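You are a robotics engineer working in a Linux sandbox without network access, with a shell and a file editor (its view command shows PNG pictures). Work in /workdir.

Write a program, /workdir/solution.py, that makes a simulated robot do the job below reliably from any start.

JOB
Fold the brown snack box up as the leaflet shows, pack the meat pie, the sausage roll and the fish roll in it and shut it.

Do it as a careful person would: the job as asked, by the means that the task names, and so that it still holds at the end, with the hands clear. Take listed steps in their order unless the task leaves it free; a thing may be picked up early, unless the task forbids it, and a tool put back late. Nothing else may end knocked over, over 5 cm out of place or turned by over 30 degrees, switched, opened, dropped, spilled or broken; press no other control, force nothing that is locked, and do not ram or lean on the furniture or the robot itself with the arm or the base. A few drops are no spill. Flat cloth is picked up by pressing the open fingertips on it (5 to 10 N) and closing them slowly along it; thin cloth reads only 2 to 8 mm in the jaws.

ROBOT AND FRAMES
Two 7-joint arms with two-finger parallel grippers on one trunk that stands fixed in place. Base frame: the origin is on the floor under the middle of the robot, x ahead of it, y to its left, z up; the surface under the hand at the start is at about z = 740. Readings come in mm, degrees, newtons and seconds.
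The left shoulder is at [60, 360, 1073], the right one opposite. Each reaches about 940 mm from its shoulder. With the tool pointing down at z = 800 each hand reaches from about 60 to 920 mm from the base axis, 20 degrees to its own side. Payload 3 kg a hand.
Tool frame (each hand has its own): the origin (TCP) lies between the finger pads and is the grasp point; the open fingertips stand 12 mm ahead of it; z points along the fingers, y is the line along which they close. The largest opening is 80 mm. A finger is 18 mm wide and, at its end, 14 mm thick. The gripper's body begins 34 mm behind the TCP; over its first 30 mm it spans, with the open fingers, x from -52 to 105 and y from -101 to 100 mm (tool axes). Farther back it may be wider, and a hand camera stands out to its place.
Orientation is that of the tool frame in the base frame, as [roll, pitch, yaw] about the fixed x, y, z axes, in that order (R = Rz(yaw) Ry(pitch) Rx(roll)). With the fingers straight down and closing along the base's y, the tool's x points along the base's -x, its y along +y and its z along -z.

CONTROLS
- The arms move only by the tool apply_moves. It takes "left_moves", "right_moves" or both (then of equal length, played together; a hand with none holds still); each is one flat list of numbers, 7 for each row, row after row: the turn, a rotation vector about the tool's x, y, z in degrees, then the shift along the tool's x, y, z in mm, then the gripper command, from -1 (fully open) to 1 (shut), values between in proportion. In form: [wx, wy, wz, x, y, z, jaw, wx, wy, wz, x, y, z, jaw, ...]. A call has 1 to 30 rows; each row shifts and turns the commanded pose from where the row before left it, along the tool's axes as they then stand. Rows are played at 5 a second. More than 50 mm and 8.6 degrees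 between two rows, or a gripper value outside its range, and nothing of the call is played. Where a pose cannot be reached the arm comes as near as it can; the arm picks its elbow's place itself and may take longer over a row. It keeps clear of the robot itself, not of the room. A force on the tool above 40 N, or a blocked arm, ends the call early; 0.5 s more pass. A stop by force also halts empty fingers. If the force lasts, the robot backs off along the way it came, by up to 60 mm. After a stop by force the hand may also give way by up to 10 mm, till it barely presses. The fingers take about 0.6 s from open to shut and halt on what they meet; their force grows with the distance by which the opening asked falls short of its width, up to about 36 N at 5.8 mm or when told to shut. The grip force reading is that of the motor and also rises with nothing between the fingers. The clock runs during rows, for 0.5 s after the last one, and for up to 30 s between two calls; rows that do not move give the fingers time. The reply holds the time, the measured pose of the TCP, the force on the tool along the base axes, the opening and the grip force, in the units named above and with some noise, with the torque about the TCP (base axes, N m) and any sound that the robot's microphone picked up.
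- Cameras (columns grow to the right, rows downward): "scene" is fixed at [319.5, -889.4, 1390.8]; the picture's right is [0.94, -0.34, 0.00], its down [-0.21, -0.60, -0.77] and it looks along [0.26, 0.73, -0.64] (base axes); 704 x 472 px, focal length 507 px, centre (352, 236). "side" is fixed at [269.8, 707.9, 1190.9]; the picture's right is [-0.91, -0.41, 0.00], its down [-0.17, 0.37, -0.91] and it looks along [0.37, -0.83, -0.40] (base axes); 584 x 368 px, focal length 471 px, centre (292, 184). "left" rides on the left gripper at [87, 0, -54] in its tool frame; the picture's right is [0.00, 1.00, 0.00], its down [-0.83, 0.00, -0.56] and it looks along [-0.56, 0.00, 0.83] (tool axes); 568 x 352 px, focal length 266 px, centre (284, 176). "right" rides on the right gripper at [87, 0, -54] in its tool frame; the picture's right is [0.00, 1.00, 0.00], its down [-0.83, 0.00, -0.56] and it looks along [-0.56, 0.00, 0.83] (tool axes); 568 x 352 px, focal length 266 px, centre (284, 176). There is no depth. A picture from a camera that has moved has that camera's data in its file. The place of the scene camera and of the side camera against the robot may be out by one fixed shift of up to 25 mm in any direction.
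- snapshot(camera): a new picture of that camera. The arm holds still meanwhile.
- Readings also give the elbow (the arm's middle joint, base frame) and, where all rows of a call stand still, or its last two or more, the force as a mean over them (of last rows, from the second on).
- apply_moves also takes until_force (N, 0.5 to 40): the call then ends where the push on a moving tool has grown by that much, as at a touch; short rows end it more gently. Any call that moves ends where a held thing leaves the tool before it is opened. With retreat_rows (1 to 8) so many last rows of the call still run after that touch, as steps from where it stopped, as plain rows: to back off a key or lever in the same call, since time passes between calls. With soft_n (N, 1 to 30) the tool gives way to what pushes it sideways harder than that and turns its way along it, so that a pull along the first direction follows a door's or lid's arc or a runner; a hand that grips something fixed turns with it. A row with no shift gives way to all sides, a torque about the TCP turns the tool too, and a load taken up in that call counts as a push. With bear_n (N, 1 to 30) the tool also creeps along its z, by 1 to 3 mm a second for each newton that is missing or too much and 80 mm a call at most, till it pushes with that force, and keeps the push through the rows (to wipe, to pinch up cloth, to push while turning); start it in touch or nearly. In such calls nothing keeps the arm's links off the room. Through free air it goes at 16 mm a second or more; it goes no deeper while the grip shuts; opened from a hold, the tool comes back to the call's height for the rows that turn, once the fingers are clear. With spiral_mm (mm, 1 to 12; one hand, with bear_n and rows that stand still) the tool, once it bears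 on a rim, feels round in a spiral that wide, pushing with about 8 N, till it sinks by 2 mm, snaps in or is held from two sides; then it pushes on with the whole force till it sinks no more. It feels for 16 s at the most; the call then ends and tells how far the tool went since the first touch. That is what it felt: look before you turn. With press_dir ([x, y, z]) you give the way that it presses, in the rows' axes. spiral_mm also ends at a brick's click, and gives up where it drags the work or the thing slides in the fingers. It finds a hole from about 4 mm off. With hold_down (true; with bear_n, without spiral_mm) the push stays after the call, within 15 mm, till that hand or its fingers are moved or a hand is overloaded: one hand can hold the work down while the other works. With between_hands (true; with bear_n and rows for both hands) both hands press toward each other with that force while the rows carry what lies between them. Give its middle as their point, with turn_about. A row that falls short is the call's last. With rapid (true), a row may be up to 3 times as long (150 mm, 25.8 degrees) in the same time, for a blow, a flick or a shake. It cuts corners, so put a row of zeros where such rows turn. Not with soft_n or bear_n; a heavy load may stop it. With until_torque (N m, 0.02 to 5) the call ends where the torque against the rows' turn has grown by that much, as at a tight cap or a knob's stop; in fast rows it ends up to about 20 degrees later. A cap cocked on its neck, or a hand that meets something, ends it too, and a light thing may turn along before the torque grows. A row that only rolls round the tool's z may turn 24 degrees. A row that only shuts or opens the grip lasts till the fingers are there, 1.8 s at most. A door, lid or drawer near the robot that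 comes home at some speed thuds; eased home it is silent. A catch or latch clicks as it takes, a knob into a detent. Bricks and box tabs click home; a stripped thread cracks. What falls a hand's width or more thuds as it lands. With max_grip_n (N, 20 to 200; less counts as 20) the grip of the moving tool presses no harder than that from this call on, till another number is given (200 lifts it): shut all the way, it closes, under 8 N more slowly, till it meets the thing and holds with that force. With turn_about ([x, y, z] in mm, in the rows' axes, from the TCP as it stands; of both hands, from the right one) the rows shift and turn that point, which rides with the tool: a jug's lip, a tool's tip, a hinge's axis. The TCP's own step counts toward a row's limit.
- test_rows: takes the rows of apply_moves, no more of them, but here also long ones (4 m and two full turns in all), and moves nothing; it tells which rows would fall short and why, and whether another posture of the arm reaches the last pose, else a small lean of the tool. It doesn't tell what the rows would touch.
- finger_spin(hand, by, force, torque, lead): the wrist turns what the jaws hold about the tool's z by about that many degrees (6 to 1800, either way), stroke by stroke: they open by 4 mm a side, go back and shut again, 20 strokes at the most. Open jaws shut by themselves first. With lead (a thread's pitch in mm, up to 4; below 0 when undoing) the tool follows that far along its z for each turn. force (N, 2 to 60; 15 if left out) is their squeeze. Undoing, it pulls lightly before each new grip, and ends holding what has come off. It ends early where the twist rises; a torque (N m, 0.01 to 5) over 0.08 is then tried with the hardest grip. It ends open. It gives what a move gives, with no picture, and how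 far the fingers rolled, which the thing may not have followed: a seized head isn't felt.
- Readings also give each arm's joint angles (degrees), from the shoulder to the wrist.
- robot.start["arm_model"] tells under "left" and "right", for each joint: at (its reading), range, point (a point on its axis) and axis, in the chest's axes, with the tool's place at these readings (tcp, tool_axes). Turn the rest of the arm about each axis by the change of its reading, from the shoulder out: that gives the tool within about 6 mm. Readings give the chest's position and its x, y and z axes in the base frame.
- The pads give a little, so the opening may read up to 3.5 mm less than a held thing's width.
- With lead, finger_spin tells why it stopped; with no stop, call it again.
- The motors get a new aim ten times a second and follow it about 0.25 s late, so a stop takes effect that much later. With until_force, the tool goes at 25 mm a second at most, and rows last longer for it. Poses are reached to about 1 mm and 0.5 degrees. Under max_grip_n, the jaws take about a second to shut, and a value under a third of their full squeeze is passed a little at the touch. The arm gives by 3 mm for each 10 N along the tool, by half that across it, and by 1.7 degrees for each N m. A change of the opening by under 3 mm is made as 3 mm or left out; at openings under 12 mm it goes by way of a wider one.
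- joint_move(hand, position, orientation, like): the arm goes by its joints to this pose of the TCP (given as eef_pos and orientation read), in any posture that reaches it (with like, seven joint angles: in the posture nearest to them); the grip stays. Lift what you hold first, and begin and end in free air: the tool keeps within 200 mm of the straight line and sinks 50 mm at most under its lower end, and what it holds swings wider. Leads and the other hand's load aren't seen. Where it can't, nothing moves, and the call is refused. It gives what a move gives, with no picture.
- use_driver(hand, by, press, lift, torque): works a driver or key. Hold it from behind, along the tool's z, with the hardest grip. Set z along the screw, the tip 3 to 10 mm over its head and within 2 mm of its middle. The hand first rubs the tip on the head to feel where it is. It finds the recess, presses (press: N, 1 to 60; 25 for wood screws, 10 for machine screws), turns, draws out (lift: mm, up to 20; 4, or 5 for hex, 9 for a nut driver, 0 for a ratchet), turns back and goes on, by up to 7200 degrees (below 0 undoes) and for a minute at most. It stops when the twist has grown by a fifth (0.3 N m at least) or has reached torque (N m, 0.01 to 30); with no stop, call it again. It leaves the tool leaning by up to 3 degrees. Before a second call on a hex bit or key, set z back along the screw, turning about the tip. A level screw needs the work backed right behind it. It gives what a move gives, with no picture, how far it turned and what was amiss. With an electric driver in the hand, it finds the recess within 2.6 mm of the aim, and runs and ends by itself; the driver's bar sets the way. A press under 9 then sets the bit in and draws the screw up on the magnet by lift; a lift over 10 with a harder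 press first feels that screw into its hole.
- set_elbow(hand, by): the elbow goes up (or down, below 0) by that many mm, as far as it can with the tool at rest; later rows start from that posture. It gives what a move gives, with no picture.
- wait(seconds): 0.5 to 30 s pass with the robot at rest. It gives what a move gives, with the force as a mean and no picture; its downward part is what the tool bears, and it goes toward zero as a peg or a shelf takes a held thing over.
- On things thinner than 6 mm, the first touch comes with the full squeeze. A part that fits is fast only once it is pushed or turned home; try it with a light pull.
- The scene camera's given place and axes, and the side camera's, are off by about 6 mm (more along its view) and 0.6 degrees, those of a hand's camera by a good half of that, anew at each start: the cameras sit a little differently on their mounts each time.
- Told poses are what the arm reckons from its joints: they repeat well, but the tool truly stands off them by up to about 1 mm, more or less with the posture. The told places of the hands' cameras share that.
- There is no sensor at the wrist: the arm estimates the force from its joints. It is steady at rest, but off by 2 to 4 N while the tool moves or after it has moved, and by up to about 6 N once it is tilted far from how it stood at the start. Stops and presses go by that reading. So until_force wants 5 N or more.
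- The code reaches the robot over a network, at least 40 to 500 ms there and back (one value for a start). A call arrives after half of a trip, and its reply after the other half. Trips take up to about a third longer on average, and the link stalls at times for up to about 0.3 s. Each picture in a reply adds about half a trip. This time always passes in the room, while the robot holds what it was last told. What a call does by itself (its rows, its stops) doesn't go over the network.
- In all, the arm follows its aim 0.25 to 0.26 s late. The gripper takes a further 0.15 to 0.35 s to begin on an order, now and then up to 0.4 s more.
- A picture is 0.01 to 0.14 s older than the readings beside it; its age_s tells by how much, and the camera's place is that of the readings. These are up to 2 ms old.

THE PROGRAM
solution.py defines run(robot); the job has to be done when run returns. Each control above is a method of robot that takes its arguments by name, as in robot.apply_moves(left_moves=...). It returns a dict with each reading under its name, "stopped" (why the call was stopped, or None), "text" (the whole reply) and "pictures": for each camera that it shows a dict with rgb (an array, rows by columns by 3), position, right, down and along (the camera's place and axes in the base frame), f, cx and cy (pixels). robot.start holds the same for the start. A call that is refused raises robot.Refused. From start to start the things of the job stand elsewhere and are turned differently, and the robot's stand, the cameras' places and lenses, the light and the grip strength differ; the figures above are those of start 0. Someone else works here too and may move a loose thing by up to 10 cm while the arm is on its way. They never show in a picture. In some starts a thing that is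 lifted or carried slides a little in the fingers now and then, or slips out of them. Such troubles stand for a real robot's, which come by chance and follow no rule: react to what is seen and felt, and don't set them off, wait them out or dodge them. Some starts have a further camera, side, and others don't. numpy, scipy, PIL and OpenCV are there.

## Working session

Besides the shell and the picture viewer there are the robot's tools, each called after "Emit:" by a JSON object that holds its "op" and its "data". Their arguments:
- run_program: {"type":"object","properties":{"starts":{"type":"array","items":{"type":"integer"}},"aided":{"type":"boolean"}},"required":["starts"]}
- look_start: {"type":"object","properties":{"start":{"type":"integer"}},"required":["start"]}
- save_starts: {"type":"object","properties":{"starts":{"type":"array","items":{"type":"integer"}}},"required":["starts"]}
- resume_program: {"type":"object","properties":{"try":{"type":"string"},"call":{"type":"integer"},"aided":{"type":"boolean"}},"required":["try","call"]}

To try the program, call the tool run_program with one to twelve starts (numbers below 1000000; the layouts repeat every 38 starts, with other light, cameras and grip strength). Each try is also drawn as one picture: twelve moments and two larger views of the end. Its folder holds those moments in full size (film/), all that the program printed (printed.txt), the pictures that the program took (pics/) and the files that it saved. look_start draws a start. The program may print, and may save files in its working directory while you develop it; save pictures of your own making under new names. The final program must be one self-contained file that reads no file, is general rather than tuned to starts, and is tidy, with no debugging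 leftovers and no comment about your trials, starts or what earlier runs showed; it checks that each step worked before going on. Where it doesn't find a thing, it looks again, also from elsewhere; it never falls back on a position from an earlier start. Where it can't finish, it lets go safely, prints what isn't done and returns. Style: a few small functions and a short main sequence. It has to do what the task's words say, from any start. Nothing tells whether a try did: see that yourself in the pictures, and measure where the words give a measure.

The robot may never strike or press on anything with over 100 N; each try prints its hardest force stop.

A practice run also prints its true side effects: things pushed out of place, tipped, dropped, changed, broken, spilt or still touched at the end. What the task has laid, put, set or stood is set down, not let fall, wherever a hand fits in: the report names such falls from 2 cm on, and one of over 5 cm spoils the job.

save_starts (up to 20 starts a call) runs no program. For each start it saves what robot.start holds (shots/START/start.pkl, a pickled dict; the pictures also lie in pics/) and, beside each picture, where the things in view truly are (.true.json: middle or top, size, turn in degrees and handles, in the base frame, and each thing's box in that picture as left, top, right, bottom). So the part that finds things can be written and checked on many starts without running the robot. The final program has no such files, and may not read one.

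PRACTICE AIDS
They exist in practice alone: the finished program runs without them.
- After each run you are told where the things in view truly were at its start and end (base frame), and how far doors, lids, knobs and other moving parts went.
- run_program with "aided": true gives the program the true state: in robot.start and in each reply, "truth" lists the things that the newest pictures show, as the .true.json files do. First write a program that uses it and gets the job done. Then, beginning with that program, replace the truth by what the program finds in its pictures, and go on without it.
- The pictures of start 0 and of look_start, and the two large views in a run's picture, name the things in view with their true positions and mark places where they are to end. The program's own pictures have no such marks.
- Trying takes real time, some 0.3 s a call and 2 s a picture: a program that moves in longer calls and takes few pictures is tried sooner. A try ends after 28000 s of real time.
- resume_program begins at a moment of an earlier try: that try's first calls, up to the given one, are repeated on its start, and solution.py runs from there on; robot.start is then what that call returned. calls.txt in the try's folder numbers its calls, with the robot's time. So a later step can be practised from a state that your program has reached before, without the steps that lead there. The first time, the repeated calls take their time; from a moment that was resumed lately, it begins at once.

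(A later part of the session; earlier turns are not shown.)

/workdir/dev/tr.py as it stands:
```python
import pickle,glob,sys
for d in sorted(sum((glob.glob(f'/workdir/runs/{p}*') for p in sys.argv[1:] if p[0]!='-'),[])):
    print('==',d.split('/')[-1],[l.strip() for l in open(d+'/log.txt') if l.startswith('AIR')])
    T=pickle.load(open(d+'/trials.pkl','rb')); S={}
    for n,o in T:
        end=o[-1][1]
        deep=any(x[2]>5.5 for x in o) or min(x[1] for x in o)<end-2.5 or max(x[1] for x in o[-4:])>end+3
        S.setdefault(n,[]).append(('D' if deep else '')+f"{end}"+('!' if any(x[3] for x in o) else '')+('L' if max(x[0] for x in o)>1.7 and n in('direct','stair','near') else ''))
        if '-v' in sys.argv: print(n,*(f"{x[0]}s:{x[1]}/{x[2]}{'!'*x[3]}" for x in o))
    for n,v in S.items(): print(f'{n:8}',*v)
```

```bash
cd /workdir; for s in 36 23; do python dev/tr.py 110_start$s -v | grep "s:" | awk '{k=$1; $1=""; a[k]=a[k] " |" $0} END{for(k in a) print k, a[k]}' | sed 's/1.[01]s://g' | sort; done
```

```text
direct  | 1.4s:49.9/1.6 49.9/0.8 49.9/1.3 | 1.3s:50.4/1.2! 50.1/1.0 50.1/0.6 | 1.2s:44.6/8.8! 51.8/0.8 51.1/0.0
r58.1  | 1.2s:49.2/3.3 1.3s:49.2/2.7 49.2/3.6 | 1.8s:51.8/1.4 51.3/0.0 49.9/15.2 | 1.9s:51.5/0.3 51.1/0.2 51.3/1.0 | 2.0s:51.3/0.9 50.6/0.0 51.1/1.0 | 1.8s:51.5/1.0 50.6/0.0 51.1/1.2 | 1.8s:51.8/1.3 50.8/1.4 50.8/0.9 | 1.8s:51.5/0.4 50.8/0.6 50.8/0.4 | 1.8s:51.5/0.8 44.4/7.5 50.6/0.6
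r58.1b  | 1.7s:51.5/1.5 50.6/0.1 50.8/0.7 | 2.8s:50.8/1.2 50.8/0.9 50.8/0.7 | 1.6s:51.1/1.3 50.8/0.7 50.8/0.2 | 1.8s:51.1/1.2 51.1/1.1 51.1/1.0 | 2.0s:51.1/1.3 50.8/0.6 50.8/0.8 | 1.8s:51.1/0.9 51.1/0.5 51.1/0.8 | 2.1s:51.3/0.8 51.3/0.6 51.3/1.3 | 1.9s:51.1/1.0 1.2s:50.8/1.4 50.8/1.2
r58.2  | 1.3s:47.4/4.6! 47.1/5.4 47.1/4.7 | 1.2s:42.3/11.2! 47.6/2.5 48.5/1.5 | 1.4s:46.5/2.8! 46.5/3.3 46.5/3.3 | 1.3s:42.1/9.9! 48.3/3.6 48.5/0.9 | 1.3s:42.1/10.6! 47.6/0.0 48.3/2.1 | 1.2s:42.1/10.4! 48.5/2.0 48.5/2.0 | 43.5/12.8! 48.5/2.5 47.6/0.2 | 43.5/14.5! 48.3/2.3 48.3/2.5
r66.1  | 1.8s:51.3/2.6 51.3/1.9 51.3/1.7 | 2.6s:44.9/0.9 50.8/0.9 50.8/0.5 | 1.8s:51.5/0.9 44.4/8.6 51.3/1.3 | 2.0s:51.1/0.8 50.8/1.0 50.8/0.5 | 1.9s:51.3/1.6 51.3/0.3 51.3/0.7 | 1.9s:51.1/1.0 51.1/1.0 51.1/1.0 | 2.1s:50.8/0.6 50.8/1.1 50.8/0.5 | 1.9s:51.5/1.3 51.5/0.2 51.1/0.9
r75.2  | 1.2s:46.0/6.8! 48.5/6.4 48.5/1.3 | 1.3s:42.3/10.7! 47.6/1.7 47.6/2.1 | 1.4s:42.3/11.2! 48.5/1.7 48.5/1.8 | 1.3s:46.9/2.5! 46.9/2.7 46.9/2.7 | 1.2s:46.0/20.8! 48.3/7.9 42.1/10.6 | 1.3s:46.7/2.7! 46.5/2.6 46.5/2.8 | 1.4s:42.1/10.5! 48.3/1.5 48.3/2.0 | 1.2s:42.3/10.9! 47.8/0.5 49.0/1.3
direct  | 1.4s:50.7/0.2 1.2s:51.0/0.8 1.2s:50.7/0.5 | 1.2s:51.0/0.5 50.7/0.2 50.7/0.3 | 1.2s:49.4/1.7 1.2s:52.0/0.0 52.0/0.1
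r58.1  | 2.2s:51.0/1.0 52.0/1.9 44.5/8.1 | 1.9s:51.5/0.1 47.3/15.1 1.2s:51.5/0.8 | 1.9s:51.5/0.2 50.7/0.8 1.2s:50.7/1.0 | 2.1s:51.2/0.3 51.2/0.2 1.2s:51.2/0.3 | 1.9s:50.7/0.1 51.0/0.1 51.0/0.4 | 1.9s:51.5/0.0 50.7/0.2 1.2s:50.7/0.9 | 1.9s:51.5/0.1 1.2s:46.0/10.8 51.2/0.4 | 1.9s:50.7/1.2 50.7/0.3 1.2s:50.7/1.1
r58.1b  | 2.1s:50.7/0.4 50.7/0.5 50.7/0.0 | 2.3s:50.7/0.9 50.7/0.1 50.7/0.6 | 1.9s:51.0/0.2 51.2/0.7 51.2/0.4 | 2.2s:51.0/0.3 51.0/0.4 51.0/0.7 | 1.9s:50.7/0.6 50.7/0.7 50.7/0.3 | 2.1s:50.7/0.5 50.7/1.1 1.2s:50.7/0.5 | 1.8s:50.7/1.0 1.2s:50.7/0.2 50.7/0.3 | 2.1s:51.2/0.0 51.2/0.2 51.2/0.3
r58.2  | 1.3s:46.8/4.3! 46.8/3.7 1.2s:46.8/3.5 | 1.3s:41.9/10.4! 47.8/0.2 48.9/0.9 | 2.2s:51.2/0.6 51.5/0.9 51.5/0.2 | 1.2s:41.6/9.8! 47.8/2.6 1.2s:48.9/1.1 | 1.7s:51.2/0.0 51.5/0.2 51.5/0.6 | 2.2s:51.2/0.1 51.5/0.3 1.3s:51.5/0.6 | 1.3s:41.9/9.7! 48.6/2.6 48.1/0.5 | 2.2s:50.7/0.1 50.7/0.8 50.7/0.4
r66.1  | 2.1s:49.9/3.5 50.4/1.3 1.2s:50.2/1.5 | 1.9s:50.7/0.2 50.7/0.3 1.2s:50.7/0.2 | 2.0s:52.0/0.0 50.2/1.2 50.2/0.2 | 2.1s:51.5/0.1 1.2s:43.9/7.9 51.5/0.2 | 2.0s:51.2/0.1 50.7/0.5 1.2s:50.7/0.6 | 2.0s:50.7/0.5 1.2s:50.7/0.7 50.7/0.3 | 1.9s:52.0/0.0 1.2s:52.0/0.0 52.0/0.0 | 1.7s:51.0/0.1 51.2/0.3 1.2s:51.2/0.5
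r75.2  | 2.1s:51.7/0.8 1.2s:43.7/7.9 51.2/1.1 | 2.1s:51.5/0.6 1.2s:51.2/0.5 51.5/0.3 | 2.1s:51.2/0.2 43.7/6.7 1.2s:51.5/0.6 | 1.2s:41.6/9.6! 48.6/1.2 1.2s:48.4/0.7 | 1.3s:41.3/9.3! 48.1/1.7 1.2s:48.1/1.2 | 2.0s:50.7/0.2 51.0/0.4 51.0/0.0 | 1.4s:41.6/9.5! 48.6/2.2 48.6/2.5 | 2.0s:51.2/0.2 1.2s:51.2/0.5 51.2/0.8
```

```bash
cd /workdir; ls; wc -l src/*.py; cat src/f_pack.py
```

```text
dev
mk.py
pics
runs
shots
solution.py
src
start0
   63 src/a_head.py
  168 src/b_vision.py
   23 src/c_pastry.py
  210 src/d_motion.py
  342 src/e_steps.py
  257 src/f_pack.py
   70 src/g_main.py
   91 src/z_debug.py
 1224 total


# ---------------------------------------------------------------- pastries

Pastry = namedtuple('Pastry', 'width slenderness gap slot')  # the gap is the opening that holds it without a dent
PASTRIES = {'meat pie': Pastry(57, 2.0, 51, (-37, 19, -90)),
            'sausage roll': Pastry(38, 2.9, 35.4, (46, 19, -90)),
            'fish roll': Pastry(30, 3.9, 27.9, (9, -60, 0))}


def footprint(place, length=115, width=55):
    return placed(np.mgrid[-0.5:0.5:11j, -0.5:0.5:9j].reshape(2, -1).T * (length, width), place)


def offset(place, other):
    """How far the other place is off: along, across and turned."""
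    return np.abs([*placed(other[:2] - place[:2], (0, 0, -place[2])), (other[2] - place[2] + 90) % 180 - 90])


def grasp_at(place, gap):
    """The grasp in a pastry's frame. Far from the shoulder the hand has to lean back to get there."""
    x, y = SHOULDER['left'] - place[:2]
    lean = np.degrees(np.arcsin(np.clip((np.hypot(x, y) - 790) / 219, 0, 0.4)))
    return level(pose(0, 0, 0, 0, *lean * unit(np.degrees(np.arctan2(y, x)) - place[2] + 90), gap), 2.5)


def vantage_views(cell):
    for x, y in ((0, 250), (60, 450), (0, 0), (200, 250)):
        cell.rise(130)
        cell.go(BASE, [pose(cell.edge + x, y, 380, 0, gap=80)] * 2)
        yield cell.view('left')


def unlikeness(blob, kind):
    return abs(blob.slenderness - PASTRIES[kind].slenderness)


def sight(cell, place):
    """The kind and place of the pastry nearest to where one is expected."""
    seen = [blob for blob in blobs(cell.view('left'), cell.box) if np.linalg.norm(blob.place[:2] - place[:2]) < 130]
    if not seen:
        return None, place
    blob = min(seen, key=lambda blob: np.linalg.norm(blob.place[:2] - place[:2]))
    found = np.r_[blob.place[:2], place[2] + (blob.place[2] - place[2] + 90) % 180 - 90]
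    return min(PASTRIES, key=partial(unlikeness, blob)), found


def close_in(cell, place, kinds):
    """Come down over a pastry of one of these kinds, aiming anew till it is seen right under the open jaws."""
    for _ in range(4):
        cell.go(place, [moved(level(grasp_at(place, 80), 30), back=120)] * 2)
        kind, found = sight(cell, place)
        if (offset(place, found) > (30, 30, 20)).any():
            place = found
            continue
        if kind not in kinds:
            break
        grasp = grasp_at(found, PASTRIES[kind].width + 18)
        cell.go(found, [level(grasp, 100), level(grasp, 62)])
        cell.go(found, [level(grasp, 42)] * 2, until_force=6)
        check, place = sight(cell, found)
        if check and (offset(found, place) < (12, 5, 8)).all():
            return kind, found
        cell.rise(130)
    return None, place


def covered(points, pastries):
    return any((np.abs(placed(points - place[:2], (0, 0, -place[2]))) < (58, width / 2)).all(1).any()
               for place, width, _ in pastries)


def make_room(cell, pastry, seen):
    """Push a pastry along its length if a neighbour lies where the fingers have to go. Returns its place."""
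    (place, width, _), others = pastry, [other for other in seen if other is not pastry]
    ends = [end for end in (1, -1) if not covered(footprint(place, 230, 26) + 25 * end * unit(place[2]), others)]
    if not ends or not covered(footprint(place, 22, width + 44), others):
        return place
    end = min(ends, key=lambda end: np.linalg.norm(placed((80 * end, 0), place) - (cell.edge + 150, 330)))
    finger = moved(grasp_at(place, 12), x=-80 * end, z=2)
    cell.go(place, [moved(finger, z=130), moved(finger, z=40)])
    if lower(cell, place, finger):
        cell.go(place, [moved(finger, x=94 * end)], until_force=8)
    cell.rise(130)
    return np.r_[placed((80 * end, 0), place), place[2]]


def lower(cell, frame, p):
    """Go down to a pose, or to a touch just short of it. Returns False where something is in the way."""
    for _ in range(3):
        if cell.go(frame, [p, p], until_force=6):
            return True
        cell.go(BASE, [moved(cell.aim[0], z=1.5)])
        if cell.aim[0, 2] < p[2] + 8:
            return True
    return False


def pastry_end(cell):
    """How far the pastry between the jaws reaches up the hand camera's picture. That stays while it is held."""
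    view = cell.view('left')
    x, y = int(view.picture['cx']), int(view.picture['cy'])
    return view.warm[y - 115:y + 60, x - 20:x + 20].mean(1).sum()


def take(cell, kind, place):
    """Close the jaws, which stand open over the pastry, and lift it a little. Where it stays behind, grip closer."""
    width, _, gap, _ = PASTRIES[kind]
    if not lower(cell, place, grasp_at(place, width + 18)):
        raise Failed(f'something is in the way beside the {kind}')
    for _ in range(3):
        grasp = np.r_[0, 0, cell.aim[0, 2], grasp_at(place, gap - 1.3 * min(cell.slips[kind], 3))[3:]]
        cell.go(place, [grasp])
        end, cell.loaded = pastry_end(cell), True
        cell.go(place, [moved(grasp, z=z) for z in (3, 8, 13, 18, 18, 18)])
        if abs(pastry_end(cell) - end) < 6:
            return grasp
        cell.slips[kind] += 1
        cell.go(place, [moved(grasp, z=z) for z in (13, 8, 5, 3, 1, 0)] + [moved(grasp, gap=width + 10)] * 3)
        cell.loaded = False
    raise Failed(f'the {kind} does not stay in the fingers')


def carry(cell, grasp, place, goal, height):
    frames = np.linspace(place, goal, int(max(np.abs(goal - place) / (18, 18, 5))) + 2)
    cell.go(BASE, [in_base(moved(grasp, z=height), frame) for frame in frames], step=20)


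def transfer(cell, kind, place, goal, height, floor):
    """Carry a pastry at this height and set it down on a floor of that height, or else take it back."""
    grasp = take(cell, kind, place)
    carry(cell, grasp, place, goal, height)
    if not lower(cell, goal, moved(grasp, z=floor + 2)):
        carry(cell, grasp, goal, place, height)
        raise Failed(f'something lies where the {kind} has to go')
    loose, cell.loaded = moved(cell.aim[0], gap=PASTRIES[kind].width + 7), False
    cell.go(BASE, [loose, loose, level(loose, 80)], step=20)


def work_zone(cell):
    """The part of the table that the card and the hands go over while the box is folded."""
    far = max(500, cell.edge + 105) + 210
    card = np.vstack(outlines(cell.box))[:, :2]
    corners = [(300, -600), (far, -600), (far, 150), (300, 150), placed((125, 195), cell.box[:3])]
    return cv2.convexHull(np.vstack([card, corners]).astype(np.float32))


def in_the_way(place, zone, margin):
    near = max(cv2.pointPolygonTest(zone, point.tolist(), True) for point in footprint(place)) > -margin
    return near or np.linalg.norm(place[:2] - SHOULDER['left']) > 800 - margin


def parking_spot(view, place, width, zone):
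    spots = np.insert(np.mgrid[400:880:12, 0:660:12].reshape(2, -1).T, 2, -90, axis=1)
    for margin in (40, 0):
        for spot in spots[np.linalg.norm(spots[:, :2] - place[:2], axis=1).argsort()]:
            ground = np.insert(footprint(spot, 135 + margin, width + 54 + margin), 2, 0, axis=1)
            if sample(view.green, view.project(ground)).min() > 0.5 and not in_the_way(spot, zone, 38):
                return spot.astype(float)
    raise Failed('there is no free spot on the table')


def clear_table(cell):
    """Set aside the pastries that lie where the card has to go, or too far off to be packed with the hand upright."""
    zone = work_zone(cell)
    for _ in range(7):
        for view in vantage_views(cell):
            seen = blobs(view, cell.box)
            if len(seen) >= len(PASTRIES):
                break
        blocking = [pastry for pastry in seen if in_the_way(pastry.place, zone, 18)]
        if not blocking:
            return
        pastry = max(blocking, key=lambda pastry: pastry.place[1])
        kind, place = close_in(cell, make_room(cell, pastry, seen), PASTRIES)
        if kind:
            transfer(cell, kind, place, parking_spot(view, place, PASTRIES[kind].width, zone), 33, 0)
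    raise Failed('a pastry is still in the way')


def slot_of(cell, kind):
    x, y, angle = PASTRIES[kind].slot
    return np.r_[placed((x, y), cell.box[:3]), cell.box[2] + angle]


def fetch(cell, kind):
    packed = [slot_of(cell, other) for other in list(PASTRIES)[:list(PASTRIES).index(kind)]]
    for view in vantage_views(cell):
        seen = blobs(view, cell.box)
        loose = [blob for blob in seen if all((offset(slot, blob.place) > (30, 20, 20)).any() for slot in packed)]
        for pastry in sorted(loose, key=partial(unlikeness, kind=kind)):
            found, place = close_in(cell, make_room(cell, pastry, seen), [kind])
            if found:
                return place
    raise Failed(f'the {kind} is not to be seen')


def pack(cell, kind):
    shift(cell, max(500, cell.edge + 105), -25)
    cell.move(right=[pose(20, -420, 250, 90, gap=80)])
    slot = slot_of(cell, kind)
    transfer(cell, kind, fetch(cell, kind), slot, 68, 2 * HALF)
    cell.go(slot, [pose(0, 0, 150, 0, gap=80)] * 2)
    seen, place = sight(cell, slot)
    if seen != kind or (offset(slot, place) > (12, 8, 12)).any():
        raise Failed(f'the {kind} does not lie in its place')


# ---------------------------------------------------------------- shutting

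def lid_point(angle, s, off=0.):
    """(y, z) of the lid's outer face, s from its crease, with the back wall upright."""
    return (-96.4, 54.35) + s * unit(90 - angle) + (HALF + off) * unit(180 - angle)


def on_lid_back(angle, off=0):
    s = np.interp(angle, (0, 42, 60), (165, 90, 55))
    return Section(0, 0, 90, 90).at(*lid_point(angle, s, off), -np.interp(angle, (0, 30), (38, 28)), -9)


def on_flap(lid, flap, s=25, off=0):
    point = lid_point(lid, 183, -HALF) + s * unit(90 - lid - flap) + (HALF + off) * unit(180 - lid - flap)
    return Section(0, 0, 90, -90).at(*point, 22)


def astride_lid(angle, out=0, up=0, gap=60):
    """Open jaws over the box's back edge: one finger steadies the back wall and the other one bears on the lid."""
    rest = 90 - angle
    lean = rest + np.degrees(np.arcsin((unit(rest) @ (12.35, 0.9) + HALF) / gap))
    return FRONT.at(-97 - out, 42 + up, -lean, gap / 2, gap)


def swing_lid_over(cell):
    lid = Section(0, -96.6, -90, 90, 236)
    way = [lid.on(angle, np.interp(angle, (25, 70), (55, 35)), 18) for angle in np.linspace(17, 90, 22)]
    grip = pose(91.5, 55, 38, -90, rx=-38)
    take_wall(cell, 'left', grip, 24,
              right=[pose(0, -420, 230, 90, rx=20), moved(way[0], y=-70, z=60), moved(way[0], y=-50), way[0]])
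    cell.move([moved(grip, z=-z) for z in (1, 2, 3)])
    cell.move(right=way + [on_lid_back(angle) for angle in np.linspace(0, 42, 15)])
    clear = moved(grip, back=35, gap=24)
    cell.move([grip, *leave_wall(grip, 24)[:2], clear, moved(clear, y=90, z=20, gap=0), pose(0, 160, 140, -90, rx=-22)])
    cell.move(right=[on_lid_back(angle) for angle in (*np.linspace(42, 60, 9), *[60] * 5)])


def shut_lid(cell):
    """Swing the lid over, steer its flap in behind the front wall, and press it home."""
    swing_lid_over(cell)
    cell.move([on_flap(60, 58, off=off) for off in (25, 8, 2)] + [on_flap(60, 66), on_flap(60, 75)])
    cell.move(right=[moved(on_lid_back(60), y=-20, z=25), astride_lid(57, 25, 45), astride_lid(57, 12, 8),
                     astride_lid(58, 4), astride_lid(60), astride_lid(60)])
    course = ((61, 83, 25), (62, 90, 27), (64, 96, 29), (66, 102, 30), (68, 104, 30), (70, 105, 30), (72, 105, 30),
              (74, 105, 30), (76, 105, 30), (78, 103, 26), (80, 100, 21), (82, 97, 15))
    cell.move([on_flap(*key) for key in course], [astride_lid(key[0]) for key in course], step=4)
    cell.move([on_flap(82, 97, 15, off) for off in (2, 4, 8, 16)] + [pose(0, 160, 90, -90, rx=-22)])
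    cell.move(right=[astride_lid(angle) for angle in (*range(83, 93), *[92] * 15, 90, 86)]
              + [astride_lid(82, 3), astride_lid(80, 15, 10), astride_lid(80, 40, 100)])
```

```bash
cd /workdir; cat src/d_motion.py; cat src/g_main.py; cat mk.py
```

```text
# ---------------------------------------------------------------- moving

DOWN = np.diag([-1., 1, -1])
BASE = np.zeros(3)
ELBOW_OUT = 28  # the third joint's angle that keeps the forearms clear of each other


def pose(x, y, z, yaw, rx=0., ry=0., gap=0.):
    """The middle of the fingertips, the hand's turn about the vertical, its lean about x and y, and its opening."""
    return np.array([x, y, z, yaw, rx, ry, gap], float)


def axes_of(p):
    return turn(p[4], p[5]) @ turn(z=p[3]) @ DOWN


def tcp_of(p):
    return p[:3] + TABLE - 12 * axes_of(p)[:, 2]


def in_base(p, frame):
    return np.r_[placed(p[:2], frame), p[2], p[3] + frame[2], placed(p[4:6], (0, 0, frame[2])), p[6]]


def moved(p, x=0, y=0, z=0, back=0, gap=None):
    return np.r_[p[:3] + (x, y, z) - back * axes_of(p)[:, 2], p[3:6], p[6] if gap is None else gap]


def level(p, z):
    """The pose with the lowest corner of its fingertips at the height z."""
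    return moved(p, z=z - p[2] + np.abs(axes_of(p)[2, :2]) @ (9, 14 + p[6] / 2))


def tipped(p, pivot, tilt, share=1.):
    """The pose swung about a level axis; the hand's own lean follows by this share."""
    return np.r_[pivot + turn(*tilt) @ (p[:3] - pivot), p[3], p[4:6] + share * np.asarray(tilt), p[6]]


def row(start, end):
    axes = axes_of(start)
    spin = Rotation.from_matrix(axes.T @ axes_of(end)).as_rotvec(degrees=True)
    return [*spin, *axes.T @ (tcp_of(end) - tcp_of(start)), np.clip(1 - end[6] / 40, -1, 1)]


class Arms:
    """Plays ways made of poses. `aim` holds both hands' commanded poses, in the base frame."""

    def __init__(self, robot):
        self.robot, self.reading, self.clicks = robot, robot.start, 0
        self.aim = np.array([pose(0, 0, 0, 0, gap=80)] * 2)
        self.aim = self.measured()

    def measured(self):
        poses = self.aim.copy()
        for hand, p in zip(HANDS, poses):
            axes = Rotation.from_euler('xyz', self.reading[hand + '_orientation'], degrees=True).as_matrix()
            p[:3] = self.reading[hand + '_eef_pos'] + 12 * axes[:, 2] - TABLE
            x, y, z = axes[:, 2]
            p[4:6] = np.degrees(np.arctan2(np.hypot(x, y), -z)) * np.array([y, -x]) / (np.hypot(x, y) + 1e-9)
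            x, y, _ = turn(p[4], p[5]).T @ -axes[:, 0]
            p[3] += (np.degrees(np.arctan2(y, x)) - p[3] + 180) % 360 - 180
        return poses

    def split(self, goals, step):
        """Cut the way from the aim through the goals into rows."""
        path, last = [], self.aim
        for goal in goals:
            change = goal - last
            need = max(np.linalg.norm(change[:, :3], axis=1).max() / step,
                       np.linalg.norm(change[:, 3:6], axis=1).max() / 8, 1)
            rows = np.linspace(last, goal, int(np.ceil(need - 1e-6)) + 1)[1:]
            rows[:, :, 6] = goal[:, 6]
            path += list(rows)
            last = goal
        return path

    def play(self, path, **guard):
        poses = np.array([self.aim] + path)
        moves = {hand + '_moves': [float(v) for a, b in zip(poses[:-1, k], poses[1:, k]) for v in row(a, b)]
                 for k, hand in enumerate(HANDS)}
        self.reading, self.aim = self.robot.apply_moves(**moves, **guard), path[-1]
        self.clicks += self.reading['text'].count('click')
        stop = self.reading['stopped'] or re.search('hand out of reach.*', self.reading['text'])
        if stop:
            self.aim = self.measured()
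        return stop and (stop if isinstance(stop, str) else stop.group())

    def go(self, frame, left=(), right=(), step=40, **guard):
        """Move both hands together through their poses. Returns False where the guard ended the move at a touch."""
        ways = [[in_base(p, frame) for p in way] or [aim] for way, aim in zip((left, right), self.aim)]
        goals = [np.array([way[min(k, len(way) - 1)] for way in ways]) for k in range(max(map(len, ways)))]
        path, restarts = self.split(goals, step), 0
        # Jaws that settle on something report a lost hold, and a hand that only holds the card down may feel a jolt.
        passing = ['held thing'] + [f'({hand} hand): the force' for hand, way in zip(HANDS, (left, right)) if not way]
        while path:
            stop = self.play(path[:30], **guard)
            if not stop:
                path = path[30:]
            elif any(reason in stop for reason in passing) and restarts < 6:
                path = self.split(path[int(re.search(r'row (\d+)', stop).group(1)) - 1:], step)
                restarts += 1 if 'held thing' in stop else 3
            elif guard and 'reach' not in stop:
                return False
            else:
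                raise Failed(stop)
        return True

    def swing(self, hand, frame, p, posture=None):
        """Go by the joints, to come out in this posture, or else in the usual one with the elbow a little outward."""
        k, p = HANDS.index(hand), in_base(p, frame)
        if posture is None:
            x, y = p[:2] - SHOULDER[hand]
            side = 2 * k - 1
            bearing, stoop = np.degrees(np.arctan2(side * y, x)), 0.16 * (np.hypot(x, y) - 480)
            posture = bearing - ELBOW_OUT, stoop, ELBOW_OUT, 135 - stoop, -stoop / 2, 50, bearing - side * p[3]
        orientation = Rotation.from_matrix(axes_of(p)).as_euler('xyz', degrees=True)
        self.reading = self.robot.joint_move(hand=hand, position=tcp_of(p).tolist(), orientation=orientation.tolist(),
                                             like=[float(v) for v in posture])
        self.aim[k, :6] = p[:6]
        self.aim = self.measured()

    def rise(self, z):
        self.go(BASE, *([moved(p, z=max(z - p[2], 0))] for p in self.aim))


class Section:
    """An upright plane across a crease: u runs from (x, y) along `way`, and the hand leans that way."""

    def __init__(self, x, y, way, yaw, length=0., offset=9):
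        self.origin, self.way, self.yaw, self.length, self.offset = np.array([x, y]), way, yaw, length, offset

    def at(self, u, z, lean, offset=None, gap=0):
        """The pose whose fingertips have their middle `offset` further out than the point (u, z)."""
        du, dz = unit(-lean) * (self.offset if offset is None else offset)
        return pose(*self.origin + (u + du) * unit(self.way), z + dz, self.yaw, *lean * unit(self.way + 90), gap)

    def on(self, angle, lean=25, bite=10):
        """The side of the fingers against the panel folded to `angle`, their tips `bite` in from its edge."""
        edge = self.length * unit(angle) + HALF * unit(angle - 90) + (0, HALF)
        return self.at(*edge - bite * unit(max(angle, 90 - lean)), lean)


# ---------------------------------------------------------------- keeping track of the box

HOME = {'left': pose(-100, 150, 220, -90, gap=80), 'right': pose(20, -280, 250, 90, gap=80)}
OVERVIEW = pose(410, 230, 380, 0, gap=80), pose(410, -230, 380, 0, gap=80)


def stretch(hand, p):
    """The distance from the shoulder to the wrist."""
    return np.linalg.norm(p[:3] - 219 * axes_of(p)[:, 2] - (*SHOULDER[hand], 333))


def within_reach(hand, p, reach=740):
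    out = p[:2] - SHOULDER[hand]
    return moved(p, *out * min(reach / np.linalg.norm(out) - 1, 0))


class Cell(Arms):
    """The arms and what their cameras have found out: the table's edge, and the box's place and creases."""

    def __init__(self, robot):
        super().__init__(robot)
        self.mounts = {hand: np.zeros(6) for hand in HANDS}
        self.box = np.zeros(3 + len(CREASES))
        self.edge, self.loaded, self.slips = None, False, Counter()

    def move(self, left=(), right=(), **options):
        return self.go(self.box[:3], left, right, **options)

    def angle(self, crease):
        return self.box[3 + CREASES.index(crease)]

    def view(self, hand):
        return View(hand, self.robot.snapshot(camera=hand)['pictures'][hand], self.mounts[hand])

    def views_from(self, left, right):
        self.rise(130)
        self.go(BASE, [within_reach('left', left)] * 2, [within_reach('right', right)] * 2)
        for hand, p in zip(HANDS, self.aim):
            if abs(self.reading[hand + '_joint angles'][2] - ELBOW_OUT) > 10:
                self.swing(hand, BASE, p)
        return [self.view(hand) for hand in HANDS]

    def fit(self, views, expected):
        """Follow the box from its last state; the creases in `expected` may have come to any angle."""
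        state = self.box.copy()
        slack = np.r_[30, 30, 10, np.where(np.abs(state[3:]) > 4, 2, 0.5)]
        places = {3 + CREASES.index(crease): angle for crease, angle in expected.items()}
        state[list(places)], slack[list(places)] = list(places.values()), 5
        state = settle(views, state)
        for k, angle in places.items():
            trials = [np.r_[state[:k], angle + off, state[k + 1:]] for off in np.arange(-angle - 20, 110 - angle, 4)]
            state = max([state] + trials, key=lambda trial: overlap(views, trial) - 6 * abs(trial[k] - angle))
        return fit_edges(views, settle(views, state), slack)

    def look(self, expected=None):
        """Find the box anew, from above its two ends or else from higher up."""
        expected = expected or {}
        views = self.views_from(*(in_base(HOME[hand], self.box[:3]) for hand in HANDS))
        state, support = self.fit(views, expected)
        if support < 70:
            views += self.views_from(*OVERVIEW)
            self.box = search(views, state)
            state, support = self.fit(views, expected)
        if support < 70:
            raise Failed('the box is not to be seen')
        self.box = state


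# ---------------------------------------------------------------- the job

def ears(side, angle):
    return {f'{side} {end} ear': angle for end in ('front', 'back')}


STEPS = [  # what is done, how, and the angles at which the creases should rest after it
    ('find the card', survey, None),
    ('clear the table', clear_table, None),
    ('lay the card along the edge', bring_to_edge, None),
    ('fold up the near side', fold_near_side, {'near side': 89, **ears('near', -32)}),
    ('loosen the crease of the inner wall', crease_inner_wall, {'inner wall': 16}),
    ('fold up the far side', fold_far_side, {'far side': 88, **ears('far', -26)}),
    ('turn in the front ears', turn_front_ears, {'near front ear': 80, 'far front ear': 80}),
    ('turn in the back ears', turn_back_ears, {'near back ear': 80, 'far back ear': 80}),
    ('fold the inner wall', fold_inner_wall, {'inner wall': 84}),
    ('raise the front wall', raise_front_wall, {'front wall': 49, 'inner wall': 82}),
    ('roll the inner wall over', roll_inner_wall, {'front wall': 90, 'inner wall': 180, 'near side': 90, 'far side': 90,
                                                   'near front ear': 90, 'far front ear': 90}),
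    ('tuck in the back ears', tuck_back_ears, {'near back ear': 96, 'far back ear': 96}),
    ('raise the back wall', raise_back_wall, {'back wall': 26}),
    ('fold the near wing', fold_near_wing, {'back wall': 24, 'near wing': 95}),
    ('fold the far wing', fold_far_wing, {'back wall': 24, 'far wing': 95}),
    ('fold the flap', fold_flap, {'back wall': 24, 'flap': 58}),
    ('pack the meat pie', partial(pack, kind='meat pie'), None),
    ('pack the sausage roll', partial(pack, kind='sausage roll'), None),
    ('pack the fish roll', partial(pack, kind='fish roll'), {}),
    ('shut the lid', shut_lid, {'back wall': 90, 'lid': 90, 'flap': 90})]


def attempt(cell, name, action, expected):
    """Do a step and check it; where it went wrong, let go, look at how things stand and try again."""
    for _ in range(3):
        try:
            action(cell)
            if expected is not None:
                cell.look(expected)
            wrong = [crease for crease, angle in (expected or {}).items()
                     if angle > 0 and abs(cell.angle(crease) - angle) > min(14, angle / 2)]
            if not wrong:
                return True
            print(f'Could not {name}: the {wrong[0]} stands at {cell.angle(wrong[0]):.0f} degrees.')
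        except (Failed, cell.robot.Refused) as trouble:
            print(f'Could not {name}: {trouble}.')
            recover(cell)
    return False


def recover(cell):
    """Set down a pastry that is still held, open both hands, draw them back and look at the box."""
    with contextlib.suppress(Failed, cell.robot.Refused):
        if cell.loaded:
            cell.loaded = False
            cell.go(BASE, [level(cell.aim[0], 4)], until_force=6)
        loose = [moved(p, gap=min(max(p[6] + 12, 24), 80)) for p in cell.aim]
        cell.go(BASE, *([p, p, moved(p, back=40)] for p in loose))
    with contextlib.suppress(Failed, cell.robot.Refused):
        if cell.edge:
            cell.look()


def run(robot):
    cell = Cell(robot)
    for k, step in enumerate(STEPS):
        if not attempt(cell, *step):
            print('Not done:', ', '.join(name for name, *_ in STEPS[k:]) + '.')
            return
    print('The box is folded, packed and shut.')
import sys,glob,pickle,numpy as np
# usage: mk.py [final] [last=STEP] [tries=N] [verbose=1] [resume=RUNDIR:STEP]
opt=dict(a.split('=',1) if '=' in a else (a,1) for a in sys.argv[1:])
src=''.join(open(f).read() for f in sorted(glob.glob('/workdir/src/[a-y]*.py')))
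if 'final' not in opt:
    res='None'
    if 'resume' in opt:
        ds,st=opt['resume'].split(':'); res='['
        for d in ds.split(','):
            d=glob.glob(f'/workdir/runs/{d}*')[0]
            S=[s for s in pickle.load(open(d+'/log.pkl','rb'))[1] if st in s[0]][0]
            res+=f"({S[0]!r},{S[1]},np.array({S[2].tolist()}),{float(S[3])},{{h:np.array(m) for h,m in {({h:m.tolist() for h,m in S[4].items()})}.items()}},np.array({S[5].tolist()})),"
            calls=[l.split() for l in open(d+'/calls.txt') if l[0].isdigit()]
            k=max(i for i,c in enumerate(calls) if float(c[1])<=S[1]+0.06 and c[3]!='snapshot')
            print('try',d.split('/')[-1],'call',calls[k][0])
        res+=']'
    last=[l.split("'")[1] for l in src.split('\n') if l.startswith("    ('") and opt.get('last','@') in l]
    src+=open('/workdir/src/z_debug.py').read()+f"\nLAST={last[0] if last else None!r}; MAXTRIES={opt.get('tries',3)}; VERBOSE={opt.get('verbose',0)}; RESUME={res}\n"
    if 'extra' in opt: src+=open(opt['extra']).read()
open('/workdir/solution.py','w').write(src); compile(src,'solution.py','exec'); print(len(src.split('\n')),'lines')
```

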